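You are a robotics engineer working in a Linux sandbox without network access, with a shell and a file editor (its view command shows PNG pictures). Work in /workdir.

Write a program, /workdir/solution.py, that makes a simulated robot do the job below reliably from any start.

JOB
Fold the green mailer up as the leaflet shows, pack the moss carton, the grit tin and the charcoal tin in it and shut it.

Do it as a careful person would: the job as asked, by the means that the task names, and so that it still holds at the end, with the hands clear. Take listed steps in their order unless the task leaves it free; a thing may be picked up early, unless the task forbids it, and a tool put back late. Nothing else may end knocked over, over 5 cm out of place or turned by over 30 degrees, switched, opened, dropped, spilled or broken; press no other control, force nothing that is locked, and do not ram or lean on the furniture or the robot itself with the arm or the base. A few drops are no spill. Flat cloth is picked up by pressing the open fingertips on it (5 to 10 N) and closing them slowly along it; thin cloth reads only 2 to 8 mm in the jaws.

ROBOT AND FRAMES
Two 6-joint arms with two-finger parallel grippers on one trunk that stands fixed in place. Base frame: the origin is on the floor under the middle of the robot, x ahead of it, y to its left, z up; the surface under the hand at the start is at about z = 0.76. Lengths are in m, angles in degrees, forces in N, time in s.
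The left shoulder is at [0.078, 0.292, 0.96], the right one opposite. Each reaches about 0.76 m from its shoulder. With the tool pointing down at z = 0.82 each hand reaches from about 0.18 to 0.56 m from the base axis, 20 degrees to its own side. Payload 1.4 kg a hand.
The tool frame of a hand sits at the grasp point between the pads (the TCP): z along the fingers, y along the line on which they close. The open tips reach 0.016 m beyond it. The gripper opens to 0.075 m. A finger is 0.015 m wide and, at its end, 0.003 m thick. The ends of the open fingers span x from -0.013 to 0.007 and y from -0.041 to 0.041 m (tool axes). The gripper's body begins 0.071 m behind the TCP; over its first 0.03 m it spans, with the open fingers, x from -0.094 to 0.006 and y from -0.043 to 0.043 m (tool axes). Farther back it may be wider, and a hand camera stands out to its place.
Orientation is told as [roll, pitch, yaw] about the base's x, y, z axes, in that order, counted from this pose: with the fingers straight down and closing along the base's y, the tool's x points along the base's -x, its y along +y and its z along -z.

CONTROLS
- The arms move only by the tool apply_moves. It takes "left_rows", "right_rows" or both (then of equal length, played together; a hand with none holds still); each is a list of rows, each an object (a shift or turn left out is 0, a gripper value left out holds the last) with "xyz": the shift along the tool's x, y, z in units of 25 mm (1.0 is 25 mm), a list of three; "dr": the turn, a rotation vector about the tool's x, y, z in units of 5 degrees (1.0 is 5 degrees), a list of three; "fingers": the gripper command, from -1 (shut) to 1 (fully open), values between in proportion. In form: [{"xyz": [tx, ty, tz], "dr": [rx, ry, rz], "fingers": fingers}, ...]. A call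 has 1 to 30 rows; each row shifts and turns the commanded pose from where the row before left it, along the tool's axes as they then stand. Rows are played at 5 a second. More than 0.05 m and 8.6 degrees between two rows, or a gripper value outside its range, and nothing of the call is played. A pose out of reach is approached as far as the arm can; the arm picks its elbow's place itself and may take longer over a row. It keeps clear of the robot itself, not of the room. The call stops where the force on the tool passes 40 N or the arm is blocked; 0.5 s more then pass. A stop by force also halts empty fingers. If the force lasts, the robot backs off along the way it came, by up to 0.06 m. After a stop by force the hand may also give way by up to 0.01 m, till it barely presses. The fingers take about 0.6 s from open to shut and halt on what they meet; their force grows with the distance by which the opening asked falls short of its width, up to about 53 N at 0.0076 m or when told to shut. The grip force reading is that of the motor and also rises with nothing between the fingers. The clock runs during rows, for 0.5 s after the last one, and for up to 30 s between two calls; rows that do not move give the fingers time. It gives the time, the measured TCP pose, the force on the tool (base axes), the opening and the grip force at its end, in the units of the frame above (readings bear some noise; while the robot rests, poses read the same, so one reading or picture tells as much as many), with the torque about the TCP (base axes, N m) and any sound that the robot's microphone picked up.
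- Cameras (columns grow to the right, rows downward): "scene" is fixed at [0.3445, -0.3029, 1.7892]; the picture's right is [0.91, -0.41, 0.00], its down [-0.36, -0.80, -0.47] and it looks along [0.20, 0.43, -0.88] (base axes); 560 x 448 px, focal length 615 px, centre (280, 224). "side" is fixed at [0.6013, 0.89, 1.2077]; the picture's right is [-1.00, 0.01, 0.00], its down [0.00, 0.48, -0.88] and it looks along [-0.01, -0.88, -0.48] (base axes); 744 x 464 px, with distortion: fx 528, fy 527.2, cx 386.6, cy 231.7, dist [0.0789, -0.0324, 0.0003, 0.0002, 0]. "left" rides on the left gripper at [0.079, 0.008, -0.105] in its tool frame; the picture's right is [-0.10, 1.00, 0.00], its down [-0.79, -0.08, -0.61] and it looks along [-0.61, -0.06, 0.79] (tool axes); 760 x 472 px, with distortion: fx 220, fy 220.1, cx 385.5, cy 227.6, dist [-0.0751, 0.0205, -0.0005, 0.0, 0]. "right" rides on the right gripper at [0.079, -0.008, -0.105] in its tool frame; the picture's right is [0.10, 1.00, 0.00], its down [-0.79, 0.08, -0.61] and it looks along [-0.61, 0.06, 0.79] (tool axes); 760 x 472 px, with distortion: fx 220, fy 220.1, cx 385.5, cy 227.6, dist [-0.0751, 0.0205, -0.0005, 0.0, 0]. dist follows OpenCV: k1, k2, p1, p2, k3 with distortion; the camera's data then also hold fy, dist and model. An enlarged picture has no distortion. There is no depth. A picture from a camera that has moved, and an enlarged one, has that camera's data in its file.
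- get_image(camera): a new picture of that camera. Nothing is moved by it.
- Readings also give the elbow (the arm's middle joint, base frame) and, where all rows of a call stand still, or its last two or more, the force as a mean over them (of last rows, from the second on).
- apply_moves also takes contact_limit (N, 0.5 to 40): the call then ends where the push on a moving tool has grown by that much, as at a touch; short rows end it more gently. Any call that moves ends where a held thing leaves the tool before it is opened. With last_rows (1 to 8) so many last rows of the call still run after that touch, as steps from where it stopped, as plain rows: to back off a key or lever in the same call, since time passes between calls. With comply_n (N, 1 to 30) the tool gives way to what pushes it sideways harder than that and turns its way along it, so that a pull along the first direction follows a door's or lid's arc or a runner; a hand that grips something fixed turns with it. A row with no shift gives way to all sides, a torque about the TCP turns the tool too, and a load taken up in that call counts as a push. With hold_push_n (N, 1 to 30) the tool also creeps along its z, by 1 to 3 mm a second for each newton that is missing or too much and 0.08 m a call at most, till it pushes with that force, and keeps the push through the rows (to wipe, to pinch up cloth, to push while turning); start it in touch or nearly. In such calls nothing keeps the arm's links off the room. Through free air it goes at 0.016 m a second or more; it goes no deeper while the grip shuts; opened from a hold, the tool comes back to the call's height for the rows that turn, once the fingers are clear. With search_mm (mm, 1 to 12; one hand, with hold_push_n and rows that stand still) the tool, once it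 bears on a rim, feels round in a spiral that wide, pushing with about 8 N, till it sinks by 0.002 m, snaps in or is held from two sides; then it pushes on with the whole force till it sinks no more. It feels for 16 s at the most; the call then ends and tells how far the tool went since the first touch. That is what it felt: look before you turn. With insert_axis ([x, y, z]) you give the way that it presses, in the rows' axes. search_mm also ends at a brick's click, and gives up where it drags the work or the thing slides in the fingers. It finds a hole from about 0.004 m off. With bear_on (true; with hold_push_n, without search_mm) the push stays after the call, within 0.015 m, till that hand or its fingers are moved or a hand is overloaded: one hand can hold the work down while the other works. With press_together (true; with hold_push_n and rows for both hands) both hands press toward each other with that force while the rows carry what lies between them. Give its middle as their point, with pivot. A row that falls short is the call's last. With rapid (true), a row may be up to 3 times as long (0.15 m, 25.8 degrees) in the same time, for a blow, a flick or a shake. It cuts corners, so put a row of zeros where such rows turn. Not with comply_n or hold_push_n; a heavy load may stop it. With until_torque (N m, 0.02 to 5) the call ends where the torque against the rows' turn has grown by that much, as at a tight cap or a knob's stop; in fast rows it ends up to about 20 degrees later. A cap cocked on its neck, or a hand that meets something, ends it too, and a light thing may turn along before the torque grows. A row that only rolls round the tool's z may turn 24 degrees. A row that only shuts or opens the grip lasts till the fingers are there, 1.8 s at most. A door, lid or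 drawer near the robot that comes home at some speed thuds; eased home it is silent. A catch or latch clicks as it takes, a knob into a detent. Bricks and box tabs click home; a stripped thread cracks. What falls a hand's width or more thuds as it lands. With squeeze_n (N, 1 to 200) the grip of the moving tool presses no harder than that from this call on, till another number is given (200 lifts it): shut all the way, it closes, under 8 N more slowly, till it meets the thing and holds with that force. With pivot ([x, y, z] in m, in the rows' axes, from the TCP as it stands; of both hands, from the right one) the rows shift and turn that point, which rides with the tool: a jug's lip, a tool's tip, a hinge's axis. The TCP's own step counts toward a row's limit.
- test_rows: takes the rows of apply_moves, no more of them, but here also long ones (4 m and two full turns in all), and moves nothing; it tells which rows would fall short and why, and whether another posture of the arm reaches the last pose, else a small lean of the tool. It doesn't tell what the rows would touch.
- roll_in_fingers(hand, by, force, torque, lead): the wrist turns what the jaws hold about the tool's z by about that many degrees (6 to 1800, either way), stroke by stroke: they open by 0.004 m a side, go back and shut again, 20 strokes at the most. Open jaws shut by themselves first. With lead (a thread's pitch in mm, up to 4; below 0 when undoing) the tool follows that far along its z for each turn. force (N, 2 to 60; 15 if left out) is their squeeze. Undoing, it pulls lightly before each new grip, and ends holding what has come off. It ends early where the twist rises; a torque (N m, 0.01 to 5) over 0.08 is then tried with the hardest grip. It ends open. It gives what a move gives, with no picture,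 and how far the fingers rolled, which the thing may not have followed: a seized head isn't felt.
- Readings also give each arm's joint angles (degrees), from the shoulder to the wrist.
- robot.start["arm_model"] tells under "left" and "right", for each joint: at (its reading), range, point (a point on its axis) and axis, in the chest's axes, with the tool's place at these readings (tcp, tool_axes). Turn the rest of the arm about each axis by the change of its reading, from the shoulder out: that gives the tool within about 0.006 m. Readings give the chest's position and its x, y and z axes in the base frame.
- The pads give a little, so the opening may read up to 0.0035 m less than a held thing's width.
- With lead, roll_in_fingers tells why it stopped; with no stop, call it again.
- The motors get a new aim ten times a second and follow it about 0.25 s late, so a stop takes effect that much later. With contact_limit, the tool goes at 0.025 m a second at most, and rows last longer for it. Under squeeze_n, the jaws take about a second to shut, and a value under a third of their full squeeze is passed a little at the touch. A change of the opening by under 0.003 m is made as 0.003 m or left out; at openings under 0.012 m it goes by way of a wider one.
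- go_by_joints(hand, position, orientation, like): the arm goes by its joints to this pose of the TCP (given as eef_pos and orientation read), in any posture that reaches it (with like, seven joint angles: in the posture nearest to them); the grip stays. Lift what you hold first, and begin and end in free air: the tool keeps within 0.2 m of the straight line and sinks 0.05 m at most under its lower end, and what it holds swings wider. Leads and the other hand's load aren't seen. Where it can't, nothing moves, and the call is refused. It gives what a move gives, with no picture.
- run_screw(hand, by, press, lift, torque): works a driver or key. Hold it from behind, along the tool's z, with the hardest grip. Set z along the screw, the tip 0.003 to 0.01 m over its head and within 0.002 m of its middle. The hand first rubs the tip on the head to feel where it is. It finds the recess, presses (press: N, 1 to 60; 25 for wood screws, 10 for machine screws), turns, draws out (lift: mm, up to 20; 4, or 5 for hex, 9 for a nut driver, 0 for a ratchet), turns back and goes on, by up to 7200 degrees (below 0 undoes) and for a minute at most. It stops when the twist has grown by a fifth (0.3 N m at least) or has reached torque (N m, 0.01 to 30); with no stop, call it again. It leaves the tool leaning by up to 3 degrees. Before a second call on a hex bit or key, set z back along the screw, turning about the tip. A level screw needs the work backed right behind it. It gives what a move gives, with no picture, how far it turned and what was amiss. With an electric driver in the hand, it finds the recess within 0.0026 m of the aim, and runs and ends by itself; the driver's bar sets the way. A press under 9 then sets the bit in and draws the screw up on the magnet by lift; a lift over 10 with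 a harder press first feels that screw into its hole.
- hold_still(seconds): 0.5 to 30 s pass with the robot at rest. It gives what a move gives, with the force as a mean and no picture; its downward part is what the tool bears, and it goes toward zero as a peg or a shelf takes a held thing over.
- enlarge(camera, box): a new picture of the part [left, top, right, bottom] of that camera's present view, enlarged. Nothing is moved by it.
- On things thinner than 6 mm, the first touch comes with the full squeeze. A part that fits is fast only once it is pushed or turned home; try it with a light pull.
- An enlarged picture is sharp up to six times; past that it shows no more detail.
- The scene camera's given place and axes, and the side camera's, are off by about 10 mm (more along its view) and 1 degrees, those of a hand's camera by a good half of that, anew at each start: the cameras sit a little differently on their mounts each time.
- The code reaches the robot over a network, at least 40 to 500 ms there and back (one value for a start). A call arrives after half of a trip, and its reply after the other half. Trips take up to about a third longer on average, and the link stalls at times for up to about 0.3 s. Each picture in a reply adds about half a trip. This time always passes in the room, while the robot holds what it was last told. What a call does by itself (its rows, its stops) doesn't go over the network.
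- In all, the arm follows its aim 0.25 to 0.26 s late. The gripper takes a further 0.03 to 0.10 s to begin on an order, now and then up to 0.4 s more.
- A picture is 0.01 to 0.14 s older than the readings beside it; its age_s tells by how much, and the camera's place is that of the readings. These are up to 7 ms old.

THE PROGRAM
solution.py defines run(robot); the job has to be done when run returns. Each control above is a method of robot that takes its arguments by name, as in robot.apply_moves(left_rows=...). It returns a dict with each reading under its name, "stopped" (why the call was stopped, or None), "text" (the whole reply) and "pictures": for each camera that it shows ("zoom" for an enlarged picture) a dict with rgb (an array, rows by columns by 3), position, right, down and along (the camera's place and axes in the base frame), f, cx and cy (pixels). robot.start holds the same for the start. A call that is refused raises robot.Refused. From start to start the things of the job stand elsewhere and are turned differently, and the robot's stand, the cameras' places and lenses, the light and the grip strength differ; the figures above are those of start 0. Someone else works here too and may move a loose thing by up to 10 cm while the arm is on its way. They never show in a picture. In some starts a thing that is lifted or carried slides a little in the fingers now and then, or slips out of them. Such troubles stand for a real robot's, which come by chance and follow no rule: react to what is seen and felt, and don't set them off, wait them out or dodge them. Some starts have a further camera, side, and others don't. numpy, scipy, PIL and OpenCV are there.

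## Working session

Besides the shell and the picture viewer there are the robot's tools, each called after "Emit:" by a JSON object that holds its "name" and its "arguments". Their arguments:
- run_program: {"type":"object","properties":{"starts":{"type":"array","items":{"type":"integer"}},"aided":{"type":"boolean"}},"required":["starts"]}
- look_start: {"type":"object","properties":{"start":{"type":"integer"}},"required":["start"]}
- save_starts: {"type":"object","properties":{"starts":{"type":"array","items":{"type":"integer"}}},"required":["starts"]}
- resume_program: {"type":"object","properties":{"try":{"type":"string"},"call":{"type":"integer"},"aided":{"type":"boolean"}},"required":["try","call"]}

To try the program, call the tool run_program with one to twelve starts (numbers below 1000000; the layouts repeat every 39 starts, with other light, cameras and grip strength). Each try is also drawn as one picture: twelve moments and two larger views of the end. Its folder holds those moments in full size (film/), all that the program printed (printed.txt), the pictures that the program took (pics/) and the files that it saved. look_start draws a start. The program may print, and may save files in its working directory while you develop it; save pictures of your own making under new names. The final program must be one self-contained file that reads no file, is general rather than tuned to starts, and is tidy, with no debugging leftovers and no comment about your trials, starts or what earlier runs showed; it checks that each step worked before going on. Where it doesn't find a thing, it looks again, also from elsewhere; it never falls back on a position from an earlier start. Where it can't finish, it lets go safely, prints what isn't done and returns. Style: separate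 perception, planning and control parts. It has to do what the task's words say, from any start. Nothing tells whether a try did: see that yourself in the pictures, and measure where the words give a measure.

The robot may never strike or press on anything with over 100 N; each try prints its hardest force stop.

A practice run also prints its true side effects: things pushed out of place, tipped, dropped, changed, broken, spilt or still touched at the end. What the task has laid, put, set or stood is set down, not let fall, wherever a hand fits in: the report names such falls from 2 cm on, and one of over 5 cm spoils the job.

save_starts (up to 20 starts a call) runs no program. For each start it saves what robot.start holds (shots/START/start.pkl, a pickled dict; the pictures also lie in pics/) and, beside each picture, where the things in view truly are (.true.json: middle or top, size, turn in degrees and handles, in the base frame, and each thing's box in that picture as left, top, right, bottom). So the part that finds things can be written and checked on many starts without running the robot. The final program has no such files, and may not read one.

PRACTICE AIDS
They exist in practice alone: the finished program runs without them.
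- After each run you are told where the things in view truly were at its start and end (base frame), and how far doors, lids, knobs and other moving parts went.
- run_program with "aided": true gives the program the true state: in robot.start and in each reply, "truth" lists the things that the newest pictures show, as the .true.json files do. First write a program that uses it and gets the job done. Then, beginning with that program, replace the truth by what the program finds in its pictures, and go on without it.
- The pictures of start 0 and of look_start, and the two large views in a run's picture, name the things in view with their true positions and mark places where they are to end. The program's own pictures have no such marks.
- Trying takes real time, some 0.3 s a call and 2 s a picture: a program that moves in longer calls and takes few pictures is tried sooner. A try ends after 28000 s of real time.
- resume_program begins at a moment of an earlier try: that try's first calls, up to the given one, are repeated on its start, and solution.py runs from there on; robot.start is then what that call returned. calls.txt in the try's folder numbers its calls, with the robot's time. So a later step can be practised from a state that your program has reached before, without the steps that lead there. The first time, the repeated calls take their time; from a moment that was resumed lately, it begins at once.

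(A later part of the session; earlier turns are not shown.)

```bash
cd /workdir; cat src/a_geo.py; cat dev.py
```

```text
"""Fold the green mailer, pack the three goods in it and shut it.

Parts: geometry and models, perception, planning, control, and the job itself.
Lengths are in metres and angles in degrees. The mailer's own frame has its origin under the
middle of its floor, with u (x) toward the lid, v (y) to the left and z up.
"""
import collections
import contextlib
import functools
import itertools
import re

import cv2
import numpy as np
from scipy.optimize import least_squares
from scipy.sparse.csgraph import dijkstra

# ======================================================================================
# Geometry and models
# ======================================================================================

SIDE = {'left': 1, 'right': -1}
OTHER = {'left': 'right', 'right': 'left'}
X, Y, Z = np.eye(3)
TABLE = 0.72
TABLE_WIDTH = 0.92
TRAY = np.array([0.13, 0.0575])
TRAY_FLOOR = 0.006
GOODS = {'moss carton': (0.072, 0.046, 0.020), 'grit tin': (0.062, 0.042, 0.019),
         'charcoal tin': (0.051, 0.051, 0.021)}
ROUND = ['charcoal tin']
TRAY_SLOTS = {'grit tin': -0.082, 'moss carton': 0., 'charcoal tin': 0.082}


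class Trouble(Exception):
    """A step could not be done."""


class NoWay(Trouble):
    """No move could be planned for a step."""


class Moved(Trouble):
    """A thing is no longer where a move was planned for it."""


def mm(*values):
    return np.array(values, float) / 1000


def norm(v):
    return np.linalg.norm(v, axis=-1)


def limited(v, length):
    return unit(v) * min(norm(v), length)


def unit(v):
    v = np.asarray(v, float)
    return v / np.maximum(norm(v), 1e-12)[..., None]


def sind(angle):
    return np.sin(np.radians(angle))


def cosd(angle):
    return np.cos(np.radians(angle))


def turn(axis, angle):
    """Rotation matrices about one axis, for an angle or an array of angles."""
    cross = np.cross(np.eye(3), unit(axis))
    angle = np.asarray(angle, float)[..., None, None]
    return np.eye(3) + sind(angle) * cross + (1 - cosd(angle)) * (cross @ cross)


def frame(rotation=np.eye(3), place=np.zeros(3)):
    rotation, place = np.asarray(rotation), np.asarray(place)
    pose = np.zeros(np.broadcast_shapes(rotation.shape[:-2], place.shape[:-1]) + (4, 4))
    pose[..., :3, :3], pose[..., :3, 3], pose[..., 3, 3] = rotation, place, 1
    return pose


def rotate(rotation, vector):
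    return (rotation[..., :3, :3] @ np.asarray(vector, float)[..., None])[..., 0]


def carry(pose, point):
    return rotate(pose, point) + pose[..., :3, 3]


def inverse(pose):
    back = np.swapaxes(pose[..., :3, :3], -1, -2)
    return frame(back, -rotate(back, pose[..., :3, 3]))


def hinge(point, axis, angle):
    """The motion that turns about a line."""
    rotation = turn(axis, angle)
    return frame(rotation, point - rotate(rotation, point))


def motion(shift_and_turn):
    """A pose from a shift and a rotation vector in degrees."""
    spin = np.asarray(shift_and_turn[3:], float)
    return frame(cv2.Rodrigues(np.radians(spin))[0], shift_and_turn[:3])


def difference(start, end):
    """The shift and rotation vector that lead from one pose to another, in the first's axes."""
    step = inverse(start) @ end
    return np.r_[step[:3, 3], np.degrees(cv2.Rodrigues(step[:3, :3].copy())[0].ravel())]


def blend(start, end, share):
    return start @ motion(difference(start, end) * share)


def on_table(x, y, yaw):
    return frame(turn(Z, yaw), [x, y, TABLE])


def yaw_of(pose):
    return np.degrees(np.arctan2(pose[1, 0], pose[0, 0]))


def wrap(angle, period=360):
    return (angle + period / 2) % period - period / 2


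def beads(start, end, radius, count):
    """A row of spheres (x, y, z, radius) in metres, from millimetres."""
    return np.c_[np.linspace(start, end, count), np.full(count, radius)] / 1000


TIP = mm(0, 0, 16)
PALM = mm(6, 0, -63)
WIDE = 0.075
FINGER_BALLS = np.array([
    (-4, 1.5, 14.5, 1.7), (4, 1.5, 14.5, 1.7), (4, 2, 6, 2.3), (-4, 2, 6, 2.3), (-12, 2, 6, 2.3),
    (3, 3, -4, 3.3), (-8, 3, -4, 3.3), (-19, 3, -4, 3.3), (1, 4, -16, 5), (-13, 4, -16, 5),
    (-27, 4, -16, 5), (-1, 6, -30, 7.5), (-19, 6, -30, 7.5), (-37, 6, -30, 7.5), (-3, 10, -45, 10),
    (-20, 10, -45, 10), (-37, 10, -45, 10), (-54, 10, -47, 10), (-4, 12, -59, 11),
    (-24, 12, -59, 11), (-44, 12, -59, 11), (-65, 12, -58, 11), (-85, 12, -61, 10)]) / 1000
HAND_BALLS = np.vstack([
    *[beads([-82, y, -74], [-7, y, -74], 16, 4) for y in (-27, 0, 27)],
    beads([-44, 0, -140], [-44, 0, -95], 30, 3), beads([-83, 0, -97], [-83, 0, -97], 17, 1),
    beads([-10, 0, -122], [60, 0, -122], 9, 6), beads([85, 0, -121], [85, 0, -121], 21, 1)])
FINGERS = 2 * len(FINGER_BALLS)
GRIPPER = FINGERS + len(HAND_BALLS)


def gripper_balls(opening):
    """Spheres that fill the gripper, in the tool frame; the fingers come first."""
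    finger = FINGER_BALLS + [0, opening / 2, 0, 0]
    return np.vstack([finger, finger * [1, -1, 1, 1], HAND_BALLS])


class Arm:
    """Kinematics of one arm, with the errors of its readings once they are measured."""

    LOW = np.array([-148, -88, 2, -88, 2, -118.])
    HIGH = np.array([173, 118, 175, 88, 178, 118.])
    DRAWN_AT = np.array([0, 0, 90, 90, 90, 0.])
    DOWN = np.diag([-1., 1, -1])
    STIFFNESS = np.radians([80, 80, 80, 10, 10, 10])  # N m per degree, seen by the readings
    SAG = np.array([0.06, 0.06, 0.08, 0.3, 0.3, 0.3])  # degrees per N m, not seen by them
    FRICTION = np.array([0.1, 0.3, 0.15, 0.15, 0.18, 0.2])  # degrees by which joints stick
    MASSES = ((1, mm(80, 0, 1100), 1.4), (2, mm(200, 0, 1284), 1.0), (3, mm(360, 0, 1250), 0.47),
              (4, mm(325, 0, 1200), 0.4), (5, mm(315, 0, 1120), 0.7))
    LINK_BALLS = (
        (4, beads([325, 0, 1210], [325, 0, 1190], 32, 2)),
        (3, np.r_[beads([360, 0, 1275], [375, 0, 1240], 32, 2),
                  beads([375, 0, 1210], [400, 0, 1210], 38, 2)]),
        (2, np.r_[beads([325, -12, 1284], [325, 12, 1284], 36, 2),
                  beads([290, 0, 1284], [160, 0, 1284], 36, 4),
                  beads([120, 0, 1280], [80, 0, 1224], 45, 2)]),
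        (1, beads([80, 0, 1224], [80, 0, 1066], 42, 4)))

    def __init__(self, hand):
        self.side = side = SIDE[hand]
        self.across = mm(0, 300 * side, 0)
        self.pivots = self.across + mm([60, 0, 919], [80, 0, 960], [80, 0, 1224], [325, 0, 1284],
                                       [325, 0, 1210], [325, 0, 1210])
        self.axes = np.array([-side * Z, Y, Y, Y, side * X, side * Z])
        self.flange = frame(self.DOWN, self.across + mm(281, 0, 1043.7))
        self.offsets = np.zeros(6)
        self.base = np.eye(4)
        self.mount = None

    def links(self, joints):
        poses, pose = [], np.eye(4)
        for i in range(6):
            pose = pose @ hinge(self.pivots[i], self.axes[i], joints[..., i] - self.DRAWN_AT[i])
            poses.append(pose)
        return np.stack(poses, -3)

    def forward(self, joints):
        return self.links(joints)[..., 5, :, :] @ self.flange

    def solve(self, pose):
        """Joint angles of the ideal arm for tool poses; NaN where they are out of reach."""
        wrist = carry(pose, mm(-44, 0, -166.3)) - self.across - mm(60, 0, 960)
        heading = np.degrees(np.arctan2(wrist[..., 1], wrist[..., 0]))
        rotation = turn(Z, -heading) @ pose[..., :3, :3]
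        pitch = np.degrees(np.arctan2(-rotation[..., 0, 2], -rotation[..., 2, 2]))
        roll = np.degrees(np.arcsin(np.clip(rotation[..., 1, 2], -1, 1)))
        rest = turn(X, -roll) @ turn(Y, -pitch) @ rotation @ self.DOWN
        spin = np.degrees(np.arctan2(rest[..., 1, 0], rest[..., 0, 0]))
        out = norm(wrist[..., :2]) - 0.02 + 0.074 * sind(pitch)
        up = wrist[..., 2] + 0.074 * cosd(pitch)
        upper, fore = 0.264, np.hypot(0.245, 0.06)
        cosine = (out ** 2 + up ** 2 - upper ** 2 - fore ** 2) / (2 * upper * fore)
        bend = np.arccos(np.where(abs(cosine) <= 1, cosine, np.nan))
        shoulder = np.degrees(np.arctan2(out, up)
                              - np.arctan2(fore * np.sin(bend), upper + fore * np.cos(bend)))
        elbow = np.degrees(bend + np.arctan2(0.06, 0.245))
        return np.stack([-self.side * heading, shoulder, elbow, 180 + pitch - shoulder - elbow,
                         90 + self.side * roll, self.side * spin], -1)

    def torques(self, joints, force=np.zeros(3), point=TIP):
        """Joint torques of the arm's weight, and of a force on a point of the tool."""
        links = self.links(joints)
        pivots, axes = carry(links, self.pivots), rotate(links, self.axes)

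        def moments(place, load):
            return (np.cross(place[..., None, :] - pivots, load[..., None, :]) * axes).sum(-1)

        weight = sum(moments(carry(links[..., i, :, :], centre + self.across), -9.81 * mass * Z)
                     * (np.arange(6) <= i) for i, centre, mass in self.MASSES)
        return weight, moments(carry(links[..., 5, :, :] @ self.flange, point), np.asarray(force))

    def true_joints(self, read_pose, force=np.zeros(3)):
        joints = self.solve(read_pose)
        return joints + self.offsets + self.SAG * sum(self.torques(joints, force))

    def true_pose(self, read_pose, force=np.zeros(3)):
        return self.base @ self.forward(self.true_joints(read_pose, force))

    def joints_at(self, pose):
        return self.solve(inverse(self.base) @ pose)

    def motor_aim(self, pose, push=np.zeros(3), point=TIP):
        """The motors' aim that rests the tool at a true pose while it pushes with a force."""
        joints = self.joints_at(pose)
        weight, load = self.torques(joints, push, point)
        return joints - self.offsets - self.SAG * (weight - load) + load / self.STIFFNESS

    def lag(self, pose, push, point=TIP):
        """How far the motors' aim lies from the tool for a push."""
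        aims = self.forward(self.motor_aim(pose, push, point)) - self.forward(self.motor_aim(pose))
        return np.nan_to_num(norm(aims[..., :3, 3]))

    def exerted(self, aim, joints, point=TIP):
        """The force with which a point of the tool pushes, by how far the joints trail their aim."""
        levers = np.stack([self.torques(joints, axis, point)[1] for axis in np.eye(3)], 1)
        return np.linalg.lstsq(levers / (self.STIFFNESS * self.FRICTION)[:, None],
                               (aim - joints) / self.FRICTION, rcond=None)[0]

    def leeway(self, aim):
        """Degrees left to the nearest joint limit or to the stretched elbow."""
        room = np.minimum(aim - self.LOW, self.HIGH - aim).min(-1)
        return np.nan_to_num(np.minimum(room, (aim[..., 2] - 20) / 2), nan=-90)

    def balls(self, joints, opening):
        """Centres and radii of the spheres that fill gripper and arm."""
        links = self.base @ self.links(joints)
        parts = [(links[..., 5, :, :] @ self.flange, gripper_balls(opening))]
        parts += [(links[..., i, :, :], balls + [*self.across, 0]) for i, balls in self.LINK_BALLS]
        centres = [balls[:, :3] @ np.swapaxes(pose[..., :3, :3], -1, -2) + pose[..., None, :3, 3]
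                   for pose, balls in parts]
        return np.concatenate(centres, -2), np.concatenate([balls[:, 3] for _, balls in parts])


CARD = 0.003


class Panel:
    """A flat piece of the mailer: its parent, hinge and outline as they lie in the blank."""

    def __init__(self, parent, point, axis, outline):
        self.parent = parent
        self.point, self.axis = mm(*point, 0), np.array([*axis, 0.])
        self.outline = np.c_[mm(*outline), np.zeros(len(outline))]
        self.normals = np.cross(unit(np.roll(self.outline, -1, 0) - self.outline), Z)
        self.reach = (self.outline * self.normals).sum(1)

    def outside(self, points):
        """How far points, given in the panel's frame, lie beyond its outline."""
        return (points @ self.normals.T - self.reach).max(-1)


def mailer_panels():
    def band(u0, u1, v):
        return [(u0, -v), (u1, -v), (u1, v), (u0, v)]

    def strip(v0, v1, u0, u1):
        return [(-u0, v0), (u0, v0), (u1, v1), (-u1, v1)]

    tuck = [(230.5, 77.5), (268, 77.5), (278, 74.5), (285, 67.5), (288, 58)]
    ear = [(60, 90), (118.8, 90), (117.2, 117), (103.6, 142.5), (63.5, 142.5), (60, 139)]
    wing = [(123.5, 83), (223, 83), (203.5, 137.7), (169, 137.7), (152.5, 126.3), (137.5, 113),
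            (127.5, 98)]
    panels = {
        'floor': Panel(None, (56.5, 0), (0, 1), band(-56.5, 56.5, 93.3)),
        'front': Panel('floor', (-56.5, 0), (0, 1), band(-120.7, -56.5, 90)),
        'back': Panel('floor', (56.5, 0), (0, -1), band(56.5, 121.5, 90)),
        'lid': Panel('back', (121.5, 0), (0, -1), band(121.5, 230.5, 83)),
        'tuck': Panel('lid', (230.5, 0), (0, -1), [(u, -v) for u, v in tuck] + tuck[::-1])}
    paired = {
        'front ear': ('front', 90, [(-u, v) for u, v in ear[::-1]]),
        'back ear': ('back', 90, ear),
        'outer': ('floor', 93.3, strip(93.3, 158.3, 57.5, 57.5)),
        'top': ('outer', 158.3, strip(158.3, 165.2, 54, 54)),
        'inner': ('top', 165.2, strip(165.2, 227.6, 54, 50.6)),
        'wing': ('lid', 83, wing)}
    for hand, side in SIDE.items():
        for name, (parent, v, outline) in paired.items():
            panels[f'{hand} {name}'] = Panel(
                f'{hand} {parent}' if parent in paired else parent, (0, side * v), (side, 0),
                [(u, side * w) for u, w in outline[::side]])
    return panels


PANELS = mailer_panels()


class Mailer:
    """The mailer's pose and the angles of its creases (0 is flat); the floor's angle is how far it has tipped back."""

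    def __init__(self, pose, angles=None):
        self.pose = pose
        self.angles = dict.fromkeys(PANELS, 0.) | (angles or {})
        self.frames, lying = {}, pose @ frame(place=CARD / 2 * Z)
        for name, panel in PANELS.items():
            self.frames[name] = self.frames.get(panel.parent, lying) @ hinge(panel.point, panel.axis, self.angles[name])

    @property
    def level(self):
        return self.folded({'floor': 0})

    def folded(self, angles):
        return Mailer(self.pose, self.angles | angles)

    def moved(self, pose):
        return Mailer(pose, self.angles)

    def at(self, u, v, z=0, panel=None):
        """A place in millimetres of the mailer's frame, or of a panel as it lay in the blank."""
        return carry(self.frames[panel] if panel else self.pose, mm(u, v, z))

    def along(self, direction):
        return rotate(self.pose, direction)

    def distance(self, pose):
        """How far the floor's corners lie from where they would lie in another pose."""
        corners = PANELS['floor'].outline
        return norm(carry(self.pose, corners) - carry(pose, corners)).max()


# ---- dev hooks ----
import pickle,io,base64,zlib,traceback,time
np.set_printoptions(suppress=True,linewidth=220,precision=1)
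_log=open('log.txt','a')
def log(*a): _log.write(' '.join(map(str,a))+'\n'); _log.flush()
SHORT={'front wall':'front','back wall':'back','lid':'lid','tuck flap':'tuck'}
for _h in SIDE:
    for _a,_b in (('front ear',)*2,('back ear',)*2,('outer wall','outer'),('wall top','top'),('inner wall','inner'),('lid wing','wing')): SHORT[f'{_h} {_a}']=f'{_h} {_b}'
def ab(n): return ''.join(w[0] for w in n.split()) if ' ' in n else n[:2].upper()
def show(A): return ' '.join(('%s=%.1f' if n in('lid','back') and A.get('lid',0)>70 or n[-3:] in('ter','top','ner') and A.get(n.split()[0]+' inner',0)>85 else '%s=%.0f')%(ab(n),a) for n,a in A.items() if abs(a)>=1.5)
class Spy:
    def __init__(s,r,n=0): s.r=r; s.n=n; s.start=r.start; s.Refused=r.Refused; s.truth={}; s.t=0; s.pic=None; s.note(r.start)
    def note(s,x):
        for t in x.get('truth',[]): s.truth[t['name']]=t
        s.t=x.get('time_s',s.t)
        if x.get('pictures'): s.pic=list(x['pictures'].values())[0]
    def __getattr__(s,name):
        def f(**k):
            x=getattr(s.r,name)(**k); s.n+=1; s.note(x)
            if name in('apply_moves','hold_still'):
                for k2 in x:
                    if k2 not in('text','pictures','truth','stopped','time_s') and not k2.startswith(('left','right','chest','stopped')): log('   KEY',s.n,k2,x[k2])
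                for l in x['text'].split('\n'):
                    if not l.startswith(('left_','right_','time_s','chest','left joints','right joints')): log('   TXT',s.n,l[:200])
            return x
        return f
class Pk(pickle.Pickler):
    def persistent_id(s,o):
        if isinstance(o,Spy): return '@robot'
        if isinstance(o,type) and globals().get(o.__name__) is o: return o.__name__
class Un(pickle.Unpickler):
    def persistent_load(s,p): return s.robot if p=='@robot' else globals()[p]
FAILS=[]; DONE=[]
_send=Hands.send
def send(s,**k):
    r=_send(s,**k)
    if r: log('   STOP',s.robot.n,r[:150],*[(h[0],np.round(s.reading[h+'_wrist_force']).tolist(),s.push[h].round().tolist()) for h in SIDE])
    return r
Hands.send=send
_anchor=Hands.anchor
def anchor(s,h,p):
    d=difference(s.aim[h],s.read_pose(h)); _anchor(s,h,p); log('   anchor',s.robot.n,h[0],d[:3]*1000,d[3:],s.reading['stopped'] or '')
Hands.anchor=anchor
_follow=Hands.follow
def follow(s,*st,**k):
    try: _follow(s,*st,**k)
    finally:
        for x in st:
            w=x.ways[-1]; B=inverse((w.mailer or JOB.mailer).pose); fn=[f.name for f in traceback.extract_stack()][-3:-1]
            tr=''
            if PEEK and (fn[-1] in PEEK or fn[-1]=='run' and fn[-2] in PEEK):
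                s.robot.truth={}; JOB.close_up(JOB.mailer.at(20,0,50),80); m,miss,t=JOB.true_mailer()
                tr='| box %s %.0f %s'%((B@m.pose)[:2,3]*1000,yaw_of(B@m.pose),show({n:a for n,a in m.angles.items() if ab(n) not in miss and not any(n in side_parts(h) for h in JOB.latched)}))
            log('   %d %s %s'%(s.robot.n,fn[-1],x.hand[0]),np.round(carry(B,w.place)*1000).astype(int),'err',rotate(B,s.tip(x.hand,w.point)-carry(x.poses[-1],w.point))*1000,'P',rotate(B,s.force(x.hand,w.point)),'op %.1f'%(1000*s.width(x.hand)),tr)
Hands.follow=follow
_sight=sight_mailer
def sight_mailer(views,expected,spreads,ranges):
    r=_sight(views,expected,spreads,ranges); m,miss,t=JOB.true_mailer()
    pickle.dump(dict(call=JOB.hands.robot.n,views=[(v.tag,v.pose,v.blockers) for v in views],truth=(m.pose,m.angles),expected=(expected.pose,expected.angles),got=(r.mailer.pose,r.mailer.angles),spreads=spreads,ranges=ranges,missing=miss),open('looks.pkl','ab'))
    return r
_view=Hands.view
def view(s,c,box=None):
    v=_view(s,c,box); v.tag=(s.robot.n,c if box is None else 'zoom'); return v
Hands.view=view
_locate=locate_good
def locate_good(views,name,pose,room,mailer):
    p,q=_locate(views,name,pose,room,mailer); t=JOB.hands.robot.truth.get(name); I=inverse(mailer.pose)
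    log('    good',name[:4],len(views),'q%.2f'%q,np.round(carry(I,p[:3,3])[:2]*1000),'%.0f'%wrap(yaw_of(I@p),180),*(['err',(p[:2,3]-carry(JOB.gauge,t['centre'])[:2])*1000,'%.0f'%wrap(yaw_of(p)-t['yaw'],180),'z%.0f'%(1000*(t['foot_top_z'][0]-TABLE)),t['tilt']] if t else []))
    return p,q
class DevJob(Job):
    gauge=np.eye(4)
    def true_mailer(s):
        R=s.hands.robot; t=R.truth.get('green mailer')
        pose=s.gauge@on_table(*t['centre'][:2],t['yaw']+90) if t else s.mailer.pose
        A={SHORT[n[13:]]:t['now'] for n,t in R.truth.items() if n[13:] in SHORT and 'now' in t}
        return Mailer(pose,s.mailer.angles|A),[ab(n) for n in s.mailer.angles if n not in A],t
    def survey(s):
        R=s.hands.robot; Job.survey(s); t=R.truth.get('green mailer')
        if t: s.gauge=s.mailer.pose@inverse(on_table(*t['centre'][:2],t['yaw']+90)); log('  gauge',difference(on_table(*t['centre'][:2],t['yaw']+90),s.mailer.pose)*[1e3,1e3,1e3,1,1,1],'table %.3f %.3f'%(s.room.front,s.room.left))
    def look(s,*a):
        R=s.hands.robot; R.truth={}; e=s.mailer
        try: s.last=0; s.last=Job.look(s,*a)
        finally:
            m,miss,t=s.true_mailer(); d=difference(m.pose,s.mailer.pose); A=s.mailer.angles
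            E=' '.join('%s=%.0f%s'%(ab(n),A[n],'?' if ab(n) in miss else '(%.0f)'%m.angles[n] if abs(m.angles[n]-A[n])>3 else '') for n in A if (abs(A[n])>3 or abs(m.angles[n])>3) and not(any(n in side_parts(h) for h in s.latched) and abs(m.angles[n]-A[n])<4))
            log('%d %.0fs LOOK ag%.2f'%(R.n,R.t,s.last),np.round(s.mailer.pose[:2,3]*1000).astype(int),'%.0f'%yaw_of(s.mailer.pose),'e%.1f/%.1f'%(norm(d[:2])*1000,d[5]) if t else 'e?','mv%.0f'%(s.mailer.distance(e.pose)*1000),'TILT%s'%t['tilt'] if t and t['tilt'] else '',E)
    def recover(s): log('  RECOVER',s.hands.robot.n); Job.recover(s)
    def attempt(s,step):
        R=s.hands.robot; s.hands.reading={k:v for k,v in s.hands.reading.items() if k not in('pictures','truth')}
        if R.t>LIMIT or step.goal.startswith(LAST) or len(FAILS)>3 or DONE.count(step.goal)>3: raise Over
        DONE.append(step.goal)
        if CKPT:
            V=s.views; s.views=[]; k=vars(s.scene).copy()
            for n in('excess','greenness','light'): setattr(s.scene,n,None)
            s.scene.rgb=np.zeros(s.scene.rgb.shape,bool)
            with open(f'ck_{R.n}.pkl','wb') as f: Pk(f).dump((s,R.n))
            vars(s.scene).update(k); s.views=V
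        log('==',step.goal,R.n,'%.0fs'%R.t,'real %.0f'%(time.time()-T0)); act=step.action
        def action():
            try: act()
            except Trouble as e: FAILS.append(e); log('FAILED',R.n,repr(e)[:160],[f.name for f in traceback.extract_tb(e.__traceback__)][1:]); raise
        return Job.attempt(s,step._replace(action=action))
_Job=Job
def run(robot):
    global JOB,T0,print
    spy=Spy(robot); T0=time.time(); print=lambda *a:None
    if CHECK:
        u=Un(io.BytesIO(zlib.decompress(base64.b64decode(CHECK)))); u.robot=spy; JOB,spy.n=u.load(); JOB.hands.reading=robot.start
    else: JOB=DevJob(spy)
    try: JOB.work(); JOB.release(); log('DONE',spy.n,'%.0fs'%spy.t,'real %.0f'%(time.time()-T0))
    except Over: log('OVER',spy.n,'%.0fs'%spy.t,'real %.0f'%(time.time()-T0))
    except Exception as e: log('GAVE UP',repr(e) if isinstance(e,Trouble) else traceback.format_exc()[-900:])
```

```bash
cd /workdir; ls runs | tail -14; cat lg; for s in 39 50 43; do echo "== $s"; grep -n "latch\|roll_over\|click" runs/066*_start$s/log.txt | cut -c1-230 | head -32; done
```

```text
065_start6
065_start7
066_start39
066_start40
066_start43
066_start44
066_start45
066_start46
066_start50
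066_start51
066_start54
066_start58
066_start59
066_start60
#!/bin/bash
# ./lg RUN FROM_CALL TO_CALL
python3 - "$@" <<'P'
import sys,glob,re
f=glob.glob(f'/workdir/runs/{sys.argv[1]}/log.txt')[0]; a,b=int(sys.argv[2]),int(sys.argv[3]); n=0; last=''
for l in open(f):
    if 'TXT' in l or 'KEY' in l or 'VAR' in l: continue
    m=re.match(r'\s*(?:STOP |FAILED |RECOVER )?(\d+) ',l+' ') or re.search(r'^== .* (\d+) \d+s',l)
    if m: n=int(m.group(1))
    if not a<=n<=b: continue
    l=re.sub(r'\(the readings are from after.*?now the mea\w*| real \d+|stopped in |the force on the tool passed its limit|, *-?0\.0(?=,)','',l.strip()); l=re.sub(r' +',' ',l).replace('[ ','[').replace('. ]',']').replace(' ]',']')
    l=re.sub(r'(err|P) \[([^\]]*)\]',lambda m:m.group(1)[0]+'['+' '.join('%.0f'%float(x) if m.group(1)=='err' or abs(float(x))>5 else '%.1f'%float(x) for x in m.group(2).split())+']',l).replace('-0 ','0 ').replace('-0]','0]')
    l=re.sub(r" B \[[^]]*\]","",l)
    if l.startswith('FAILED'): l=re.sub(r"Bump\(.*? \[","Bump [",l)
    if 'LOOK' in l:
        k=re.sub(r'.*mv[01] ','',l) if re.search(r'mv[01]\b',l) else l
        if k==last or re.search(r'mv0$',l): continue
        last=k
    print(l[:170])
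P
== 39
378:   266 roll_over r [ 20 -56  70] err [ 0.3 -3.7  4.7] P [ 0.8  0.8 -4.2] op 41.4 | box [-0.1 -1.2] 0 FR=89 BA=62 lfe=92 lbe=86 rfe=92 rbe=99 ro=90 rt=63 ri=30
405:   285 roll_over r [ 20 -72  22] err [ 4.5  0.9 11.4] P [ 1.4 -0.9 -3.4] op 27.0 | box [-0.5 -0.7] 0 BA=87 lfe=92 lbe=90 rfe=89 rbe=89 ro=89 rt=96 ri=60
408:   287 latch r [ 20 -90  16] err [ 4.1  6.1 17.3] P [ 1.7  0.3 -1.9] op 18.1 | box [0.8 1.1] 0 lfe=92 lbe=90 rfe=89 rbe=90 ro=89 rt=86 ri=80
409:   288 latch r [ 20 -90   9] err [ 4.1  6.1 24.3] P [ 1.7  0.3 -1.9] op 18.1 | box [0.8 1.1] 0 lfe=92 lbe=90 rfe=89 rbe=90 ro=89 rt=86 ri=80
410:FAILED 288 NoWay('a pose is out of reach') ['roll_over', 'latch', 'follow', 'follow']
476:   335 roll_over r [ 20 -56  70] err [  0.7 -13.7   5.5] P [ 2.6  3.3 -7.3] op 43.7 | box [-0.7 -0.6] 0 lfe=92 lbe=89 rfe=92 rbe=89 ro=59 rt=68 ri=46
480:   340 roll_over r [ 20 -72  22] err [33.   3.6 51.2] P [  3.5   2.4 -11.5] op 27.4 | box [ 0.2 -0.8] 0 lfe=92 lbe=89 rfe=99 rbe=89 ro=62 rt=70 ri=44
483:   342 latch r [ 20 -90  16] err [32.3 25.6 52.2] P [ 0.6  0.1 -7.6] op 0.0 | box [ 0.2 -0.8] 0 BA=88 LI=-2 lfe=92 lbe=89 rbe=89 ro=72 rt=66 ri=48
486:   344 latch r [ 20 -90  16] err [33.6 28.4 55. ] P [ 0.  -0.4 -7.3] op 29.6 | box [ 0.2 -0.8] 0 BA=88 LI=-2 lfe=92 lbe=89 rbe=89 ro=72 rt=65 ri=48
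489:   346 roll_over r [ 20 -90  86] err [-0.7 -2.3 -4. ] P [-1.1 -0.1  0.8] op 30.0 | box [ 0.2 -0.8] 0 lfe=92 lbe=89 rfe=92 rbe=89 ro=58 rt=61 ri=48
490:FAILED 346 Trouble('the tabs have not clicked into their slots') ['roll_over']
== 50
121:   248 roll_over r [ 20 -56  70] err [-0.8 -2.7  4.4] P [ 1.4  1.1 -4.5] op 41.7 | box [-1.3 -0.7] 0 FR=89 BA=63 lfe=92 lbe=84 rfe=90 rbe=99 ro=90 rt=64 ri=29
130:   267 roll_over r [ 20 -72  22] err [ 6.5  2.1 12.5] P [ 0.4 -1.3 -2.1] op 27.2 | box [-0.9 -0.4] 0 lfe=92 lbe=91 rfe=89 rbe=89 ro=89 rt=98 ri=57
131:   269 latch r [ 20 -90  16] err [ 6.9  5.3 17.3] P [-1.  -0.6  0.2] op 14.6 | box [1.1 0.6] 1 lfe=92 lbe=90 rfe=90 rbe=90 ro=90.4 rt=75.2 ri=94.6
133:   271 latch r [ 20 -90   9] err [ 8.6  4.6 27. ] P [0. 0. 0.] op 39.8 | box [1.1 0.6] 1 lfe=92 lbe=91 rfe=89 rbe=89 ro=88 rt=69 ri=84
134:FAILED 271 Bump('a pose was out of reach') ['roll_over', 'latch', 'follow', 'follow', 'play']
148:   301 roll_over r [ 20 -54  57] err [  6.6 -16.3  12.5] P [ 3.   3.8 -7.9] op 45.1 | box [-1.  -0.8] 1 lfe=92 lbe=90 rfe=99 rbe=88 ro=69 rt=51 ri=65
150:   306 roll_over r [ 20 -72  22] err [22.5 -6.5 46.1] P [  5.8   4.7 -12.9] op 27.4 | box [ 6.1 -3. ] 4 lfe=92 lbe=86 rfe=124 rbe=88 ro=80 rt=49 ri=66
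151:   308 latch r [ 20 -90  16] err [15.6 16.3 23.7] P [-1.5 -1.2 -1.8] op 0.0 | box [ 5.1 -3. ] 4 BA=88 lfe=92 lbe=86 rfe=89 rbe=89 ro=88 rt=75 ri=84
152:   310 latch r [ 20 -90  16] err [12.4 26.4 25.4] P [-0.6 -2.1 -2.8] op 29.6 | box [ 5.1 -8. ] 3 BA=88 lfe=92 lbe=85 rfe=89 rbe=89 ro=88 rt=74 ri=82
153:   312 roll_over r [ 20 -90  86] err [-4.5  4.4 -6.5] P [-0.2 -1.1  1.1] op 29.8 | box [ 4.1 -9.9] 3 lfe=92 lbe=86 rfe=88 rbe=89 ro=54 rt=53 ri=58
154:FAILED 312 Trouble('the tabs have not clicked into their slots') ['roll_over']
176:   359 roll_over r [ 20 -54  57] err [ 11.6 -17.9  13.3] P [ 4.   3.8 -9.1] op 44.7 | box [ 1.2 -1. ] 1 lfe=91 lbe=89 rfe=99 rbe=89 ro=68 rt=51 ri=65
178:   364 roll_over r [ 20 -72  22] err [37.9 -6.3 47.5] P [  6.2   3.1 -12.6] op 27.5 | box [ 4.  -2.3] 3 lfe=91 lbe=86 rfe=121 rbe=89 ro=78 rt=50 ri=65
179:   366 latch r [ 20 -90  16] err [41.8 -1.4 52.1] P [ 2.2  3.  -9.2] op 0.0 | box [ 5.  -2.5] 4 lfe=91 lbe=86 rfe=90 rbe=90 ro=90 rt=54 ri=45 rw=-2
180:   368 latch r [ 20 -90  16] err [ 43.9 -11.8  52.1] P [-0.7  3.7 -6.7] op 29.2 | box [7.9 0.9] 5 lfe=91 lbe=86 rfe=91 rbe=91 ro=90 rt=54 ri=45 rw=-3
181:   370 roll_over r [ 20 -90  86] err [ 0.2 -4.5 -4.9] P [-1.7  0.3  1.6] op 29.6 | box [-6.1 10.6] -5 lfe=91 lbe=95 rfe=90 rbe=91 ro=59 rt=52 ri=53 rw=-2
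182:FAILED 370 Trouble('the tabs have not clicked into their slots') ['roll_over']
194:   398 roll_over r [ 20 -54  57] err [ 11.4 -17.8  13.3] P [ 3.9  4.2 -9.6] op 44.0 | box [ 0.7 -0.9] 1 lfe=91 lbe=89 rfe=101 rbe=91 ro=68 rt=51 ri=66
196:   403 roll_over r [ 20 -72  22] err [35.7 -6.2 47.3] P [  6.8   3.9 -13.9] op 27.9 | box [ 5.6 -3.5] 4 lfe=91 lbe=86 rfe=123 rbe=91 ro=78 rt=50 ri=66
197:   405 latch r [ 20 -90  16] err [42.5  1.2 54.3] P [ 1.6  3.2 -9.6] op 0.0 | box [ 5.8 -2.5] 4 lfe=91 lbe=86 rfe=93 rbe=92 ro=90 rt=69 ri=48 rw=-2
198:   407 latch r [ 20 -90  16] err [40.5  2.6 51.6] P [ 1.5  2.9 -9.1] op 30.3 | box [ 5.8 -2.5] 4 lfe=91 lbe=86 rfe=89 rbe=92 ro=79 rt=60 ri=53
199:   409 roll_over r [ 20 -90  86] err [ 1.2 -4.3 -2.6] P [-1.2  0.4  0.9] op 30.3 | box [-2.4  3. ] -2 lfe=91 lbe=92 rfe=89 rbe=91 ro=53 rt=52 ri=56
200:FAILED 409 Trouble('the tabs have not clicked into their slots') ['roll_over']
== 43
119:   244 roll_over r [ 20 -56  70] err [ 2.2 -2.1  4. ] P [ 2.2  1.2 -6.3] op 41.7 | box [-0.2  0.2] 1 FR=88 BA=62 lfe=91 lbe=85 rfe=92 rbe=98 ro=90 rt=62 ri=32
128:   263 roll_over r [ 20 -72  22] err [ 5.3 -0.8  6. ] P [ 0.6 -1.4 -2.2] op 27.0 | box [ 0.  -0.3] 0 BA=87 lfe=91 lbe=91 rfe=89 rbe=89 ro=89 rt=98 ri=64
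129:   265 latch r [ 20 -90  16] err [ 6.6  1.2 11.6] P [ 0.6  0.3 -2. ] op 8.7 | box [1.2 0.6] 1 lfe=91 lbe=90 rfe=90 rbe=90 ro=90.0 rt=69.8 ri=110.2
130:   KEY 266 heard click, click
131:   TXT 266 heard: click, click
132:   267 latch r [-39 -90  70] err [ 3.3  1.8 -1.4] P [-1.3 -0.4  1.1] op 12.4 | box [1.2 0.6] 0 BA=87 lfe=91 lbe=91 rfe=90 rbe=90 ro=89.6 rt=89.6 ri=89.8
133:   269 latch r [ 20 -90  16] err [4.3 1.5 0.4] P [-0.9 -0.1  0.6] op 30.4 | box [1.2 0.6] 0 BA=87 lfe=91 lbe=91 rfe=90 rbe=90 ro=89.5 rt=89.6 ri=89.8
134:   271 roll_over r [ 20 -90  86] err [-0.8 -1.7 -5.2] P [-1.3 -0.   1.7] op 30.4 | box [1.2 0.6] 0 lfe=91 lbe=91 rfe=90 rbe=90 ro=89.6 rt=89.6 ri=89.8
153:   304 roll_over l [20 56 70] err [-2.6  3.7 -2.2] P [ 0.9 -0.5 -3.8] op 41.7 | box [-0.  -0.6] 0 lfe=90 lbe=89 lo=86 lt=94 li=11
155:   310 roll_over l [20 72 22] err [ 6.6 -1.   9.4] P [ 1.2  1.  -3.8] op 27.4 | box [-2.1 -1.2] 0 lfe=89 lbe=89 lo=89 lt=98 li=61
156:   312 latch l [20 90 16] err [ 5.2 -6.8 14. ] P [-0.5  0.9  0.6] op 20.2 | box [-2.1 -1.2] 0 lfe=89 lbe=89 lo=89 lt=92 li=71
157:   314 latch l [20 90  9] err [ 5.5 -2.1  9.4] P [ 0.7 -0.6 -3.6] op 8.3 | box [-1.1 -2.2] -1 BA=86 lfe=90 lbe=90 lo=90.0 lt=69.5 li=110.6
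158:   KEY 315 heard click, click
159:   TXT 315 heard: click, click
160:   316 latch l [-39  90  70] err [ 3.6 -2.   0.2] P [-0.9  0.2  0.5] op 12.6 | box [-1.1 -2.2] -1 BA=89 lfe=90 lbe=90 lo=89.6 lt=89.5 li=89.9
161:   318 latch l [20 90 16] err [ 2.7 -2.   0.9] P [-0.4  0.1 -0.3] op 30.4 | box [-1.1 -2.2] -1 BA=89 lfe=90 lbe=90 lo=89.6 lt=89.5 li=89.8
162:   320 roll_over l [20 90 86] err [-1.1  1.6 -3.4] P [-0.6  0.   0.7] op 30.4 | box [-1.1 -2.2] -1 lfe=90 lbe=90 lo=89.6 lt=89.5 li=89.8
```

```bash
cd /workdir; grep -h "^DONE\|^OVER\|^GAVE" runs/066*/log.txt; cat sm; grep "^==" runs/066*_start43/log.txt; for s in 40 43 58 44 45 54; do echo "-- $s"; grep -n "put_down\|good " runs/066*_start$s/log.txt | tail -14 | cut -c1-150; done | head -70
```

```text
OVER 360 605s real 2260
DONE 551 924s real 3284
DONE 512 878s real 3184
DONE 664 1187s real 3997
OVER 575 929s real 3351
OVER 186 304s real 970
OVER 423 677s real 2512
OVER 505 980s real 3579
DONE 586 990s real 3531
DONE 536 993s real 3337
DONE 585 1019s real 3759
DONE 557 948s real 3398
#!/bin/bash
# ./sm RUNPREFIX : steps and failures of each start on one line each
for d in runs/$1*/; do echo "--- $d"; grep "==\|FAILED\|GAVE\|OVER\|DONE\|STOP" $d/log.txt | python3 -c "
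import sys,re
o=[]
for l in sys.stdin:
    if l.startswith('=='):
        m=re.match(r'== (.*) (\d+) (\d+)s',l); o.append(''.join(w[0] for w in m[1].split() if w!='the')[:4]+m[2])
    elif 'STOP' in l: o.append('[STOP %s]'%' '.join(l.split()[1:2]+l.split()[6:14]))
    else: o.append('['+re.sub(r'the |\'|Trouble','',l.strip())[:130]+']')
print(' '.join(o))"; done
== find the mailer and the goods 0 0s real 0
== raise the front wall 38 65s real 190
== set the mailer where both hands reach it 85 157s real 501
== lift the lid 106 190s real 618
== raise the back wall 133 240s real 792
== stand the front wall upright 152 283s real 923
== turn the left back ear in 160 310s real 1008
== turn the left front ear in 186 356s real 1182
== turn the right back ear in 193 371s real 1252
== turn the right front ear in 221 418s real 1420
== raise the right side wall 229 436s real 1495
== lock the right inner wall 241 461s real 1609
== raise the left side wall 279 523s real 1847
== lock the left inner wall 300 556s real 1986
== find the goods 328 606s real 2202
== pack the moss carton 330 606s real 2208
== pack the grit tin 349 636s real 2296
== pack the charcoal tin 368 668s real 2386
== bend the tuck flap 387 706s real 2504
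== bend the right wing 412 742s real 2672
== bend the left wing 435 767s real 2791
== shut the lid 477 824s real 3007
-- 40
213:    good grit 1 q0.72 [ -13. -230.] -11 err [ 0.2 -3.2] -1 z6 180
217:   396 put_down r [ 4 27 13] err [-1.9 -1.3 -0.4] P [-0.1 -0.1  0.9] op 42.0 
218:   397 put_down r [ 4  1 10] err [-1.8  2.6  1.4] P [ 0.3 -0.4 -1.8] op 41.8 
219:   399 put_down r [ 4  1 90] err [-1.9 -1.  -3.1] P [-0.7 -0.4  2.3] op 46.8 
221:    good moss 4 q0.89 [  4. -53.] 6 err [ 0.5 -1.6] 0 z3 0
222:    good char 4 q0.55 [  56. -227.] 0 err [-0.8 -0.5] 79 z6 0
223:    good grit 4 q0.38 [-1. -3.] -14 err [-0.7 -5. ] -15 z3 180
225:    good char 1 q0.66 [  54. -227.] 0 err [-2.8 -0.5] 79 z6 0
229:   415 put_down r [10 54 13] err [1.9 1.8 6.9] P [ 0.7  0.5 -2.1] op 49.6 
230:   416 put_down r [10 44 10] err [2.2 8.8 8.2] P [ 1.  -0.1 -4. ] op 49.6 
231:   418 put_down r [10 44 90] err [-4.6 -1.7 -4.2] P [-0.9 -1.2  3. ] op 56.4 
233:    good moss 4 q0.88 [  3. -56.] 4 err [-0.4 -3.8] -2 z3 0
234:    good char 4 q0.50 [ 8. 53.] 1 err [ 0.1 -1.6] 38 z3 0
235:    good grit 4 q0.47 [-1. -8.] -14 err [-0.7 -4.9] -12 z3 180
-- 43
183:    good grit 1 q0.67 [ -35. -289.] -61 err [-1.1  0.7] 1 z6 0
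187:   359 put_down r [ 4 27 13] err [-1.4 -1.  -1.5] P [0.3 0.1 0.3] op 41.8 
188:   360 put_down r [ 4  1 10] err [-0.5  3.7  0.4] P [ 0.8 -0.2 -3.1] op 41.7 
189:   362 put_down r [ 4  1 90] err [-1.5 -0.3 -3.5] P [-0.9 -0.4  2.1] op 46.7 
191:    good moss 4 q0.60 [  8. -51.] 0 err [ 0.3 -1.4] -4 z3 0
192:    good grit 4 q0.46 [3. 1.] -8 err [-0.1 -2.5] -9 z3 0
193:    good char 4 q0.33 [ 118. -222.] 0 err [0.5 3. ] 64 z6 0
195:    good char 1 q0.42 [ 114. -224.] 0 err [-3.5  1. ] 64 z6 0
199:   378 put_down r [10 54 13] err [2.5 4.2 7.3] P [ 1.   0.8 -3. ] op 50.0 
200:   379 put_down r [10 44 10] err [ 5.2 11.1  9.5] P [ 0.2 -0.7 -3.1] op 50.0 
201:   381 put_down r [10 44 90] err [-2.3 -0.5 -3.9] P [-0.5 -0.6  1.8] op 55.9 
203:    good char 4 q0.73 [10. 57.] 3 err [-0.1  2.5] 23 z3 0
204:    good grit 4 q0.53 [ 6. -6.] -8 err [-0.1 -3.9] -4 z3 0
205:    good moss 4 q0.57 [  8. -52.] 3 err [ 0.2 -1.4] 0 z3 0
-- 58
185:    good grit 1 q0.57 [  56. -220.] -75 err [1.  0.6] -1 z6 0
189:   367 put_down r [ 4 27 13] err [-2.7 -0.3 -0.2] P [ 1.   0.2 -1. ] op 41.6 
190:   368 put_down r [ 4  1 10] err [-0.5  6.1  2. ] P [ 1.8 -0.1 -4.7] op 41.6 
191:   370 put_down r [ 4  1 90] err [-4.2 -0.3 -5.1] P [-0.8 -0.5  1.7] op 46.9 
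193:    good moss 4 q0.90 [  2. -51.] 5 err [ 1.6 -1.4] -3 z3 0
194:    good char 4 q0.56 [-106. -247.] -0 err [ 1.  -0.6] 75 z6 0
195:    good grit 4 q0.53 [ 2. -1.] 3 err [ 0.7 -4.6] 1 z3 0
197:    good char 1 q0.66 [-105. -247.] -0 err [ 2.  -0.6] 75 z6 0
201:   386 put_down r [10 54 13] err [1.9 4.2 8.6] P [ 1.8  1.2 -4. ] op 50.2 
202:   387 put_down r [10 44 10] err [ 4.  12.6  9.9] P [ 0.3 -0.9 -3.3] op 50.2 
203:   389 put_down r [10 44 90] err [-4.3 -0.1 -5.6] P [-2.4 -2.1  4.7] op 56.1 
205:    good moss 4 q0.90 [  0. -57.] 3 err [ 1.3 -4.5] -3 z3 0
206:    good char 4 q0.63 [ 7. 51.] 3 err [ 1.3 -1.2] -82 z3 0
207:    good grit 4 q0.62 [  1. -10.] -2 err [-0.9 -5.4] -2 z3 0
-- 44
590:    good grit 1 q0.58 [  92. -194.] -42 err [-0.9 -0.9] 2 z6 0
604:   475 put_down r [ 4 27 13] err [-2.3 -0.6  3.1] P [ 0.8  0.5 -0.7] op 41.8 
607:   476 put_down r [ 4  1 10] err [-2.5  0.8 -1. ] P [ 0.2 -0.2 -1.3] op 41.8 
612:   478 put_down r [ 4  1 90] err [-2.1 -2.1 -4. ] P [-0.5 -0.4  1.7] op 46.7 
616:    good char 4 q0.63 [ -29. -302.] 11 err [-1.3  1. ] 56 z6 0
617:    good grit 4 q0.50 [-0. -1.] -4 err [-1.5 -1.4] -4 z3 0
618:    good moss 4 q0.70 [  8. -59.] 6 err [ 1.3 -4.2] -1 z3 0
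622:    good char 1 q0.62 [ -29. -302.] 11 err [-1.3  1. ] 56 z6 0
636:   494 put_down r [10 54 13] err [-0.7  4.4  9.5] P [ 0.9  1.  -2.4] op 50.2 
639:   495 put_down r [10 44 10] err [-0.5 13.4 12.6] P [ 0.2 -0.8 -2.7] op 50.2 
644:   497 put_down r [10 44 90] err [-2.7 -1.6 -4.3] P [-0.2 -0.6  1.3] op 55.9 
648:    good char 4 q0.73 [ 5. 56.] 14 err [2.  0.3] 85 z3 0
649:    good grit 4 q0.55 [-1. -2.] -4 err [-1.  -0.1] -3 z3 0
650:    good moss 4 q0.72 [  9. -63.] 12 err [ 2.  -8.4] 5 z3 0
-- 45
582:    good grit 1 q0.59 [  18. -181.] 7 err [1.  0.7] 2 z6 0
596:   411 put_down r [ 4 27 13] err [-2.7 -0.8  0.7] P [ 0.9  0.4 -0.7] op 41.7 
599:   412 put_down r [ 4  1 10] err [-3.5  3.4  1.5] P [ 0.2 -0.7 -1.5] op 41.7 
604:   414 put_down r [ 4  1 90] err [-3.9  0.7 -4.6] P [ 0.7  0.  -0.7] op 46.8 
608:    good char 4 q0.65 [  21. -344.] 10 err [ 3.4 -0.8] 7 z6 0
609:    good moss 4 q0.71 [  8. -51.] 6 err [ 2.8 -1.5] 1 z3 0
610:    good grit 4 q0.35 [-2. -0.] -2 err [ 0. -3.] -2 z3 0
614:    good char 1 q0.35 [  21. -341.] 10 err [4.4 2.2] 7 z6 0
628:   430 put_down r [10 54 13] err [-1.3  4.4  8.9] P [ 1.2  1.  -3.1] op 49.4 
```

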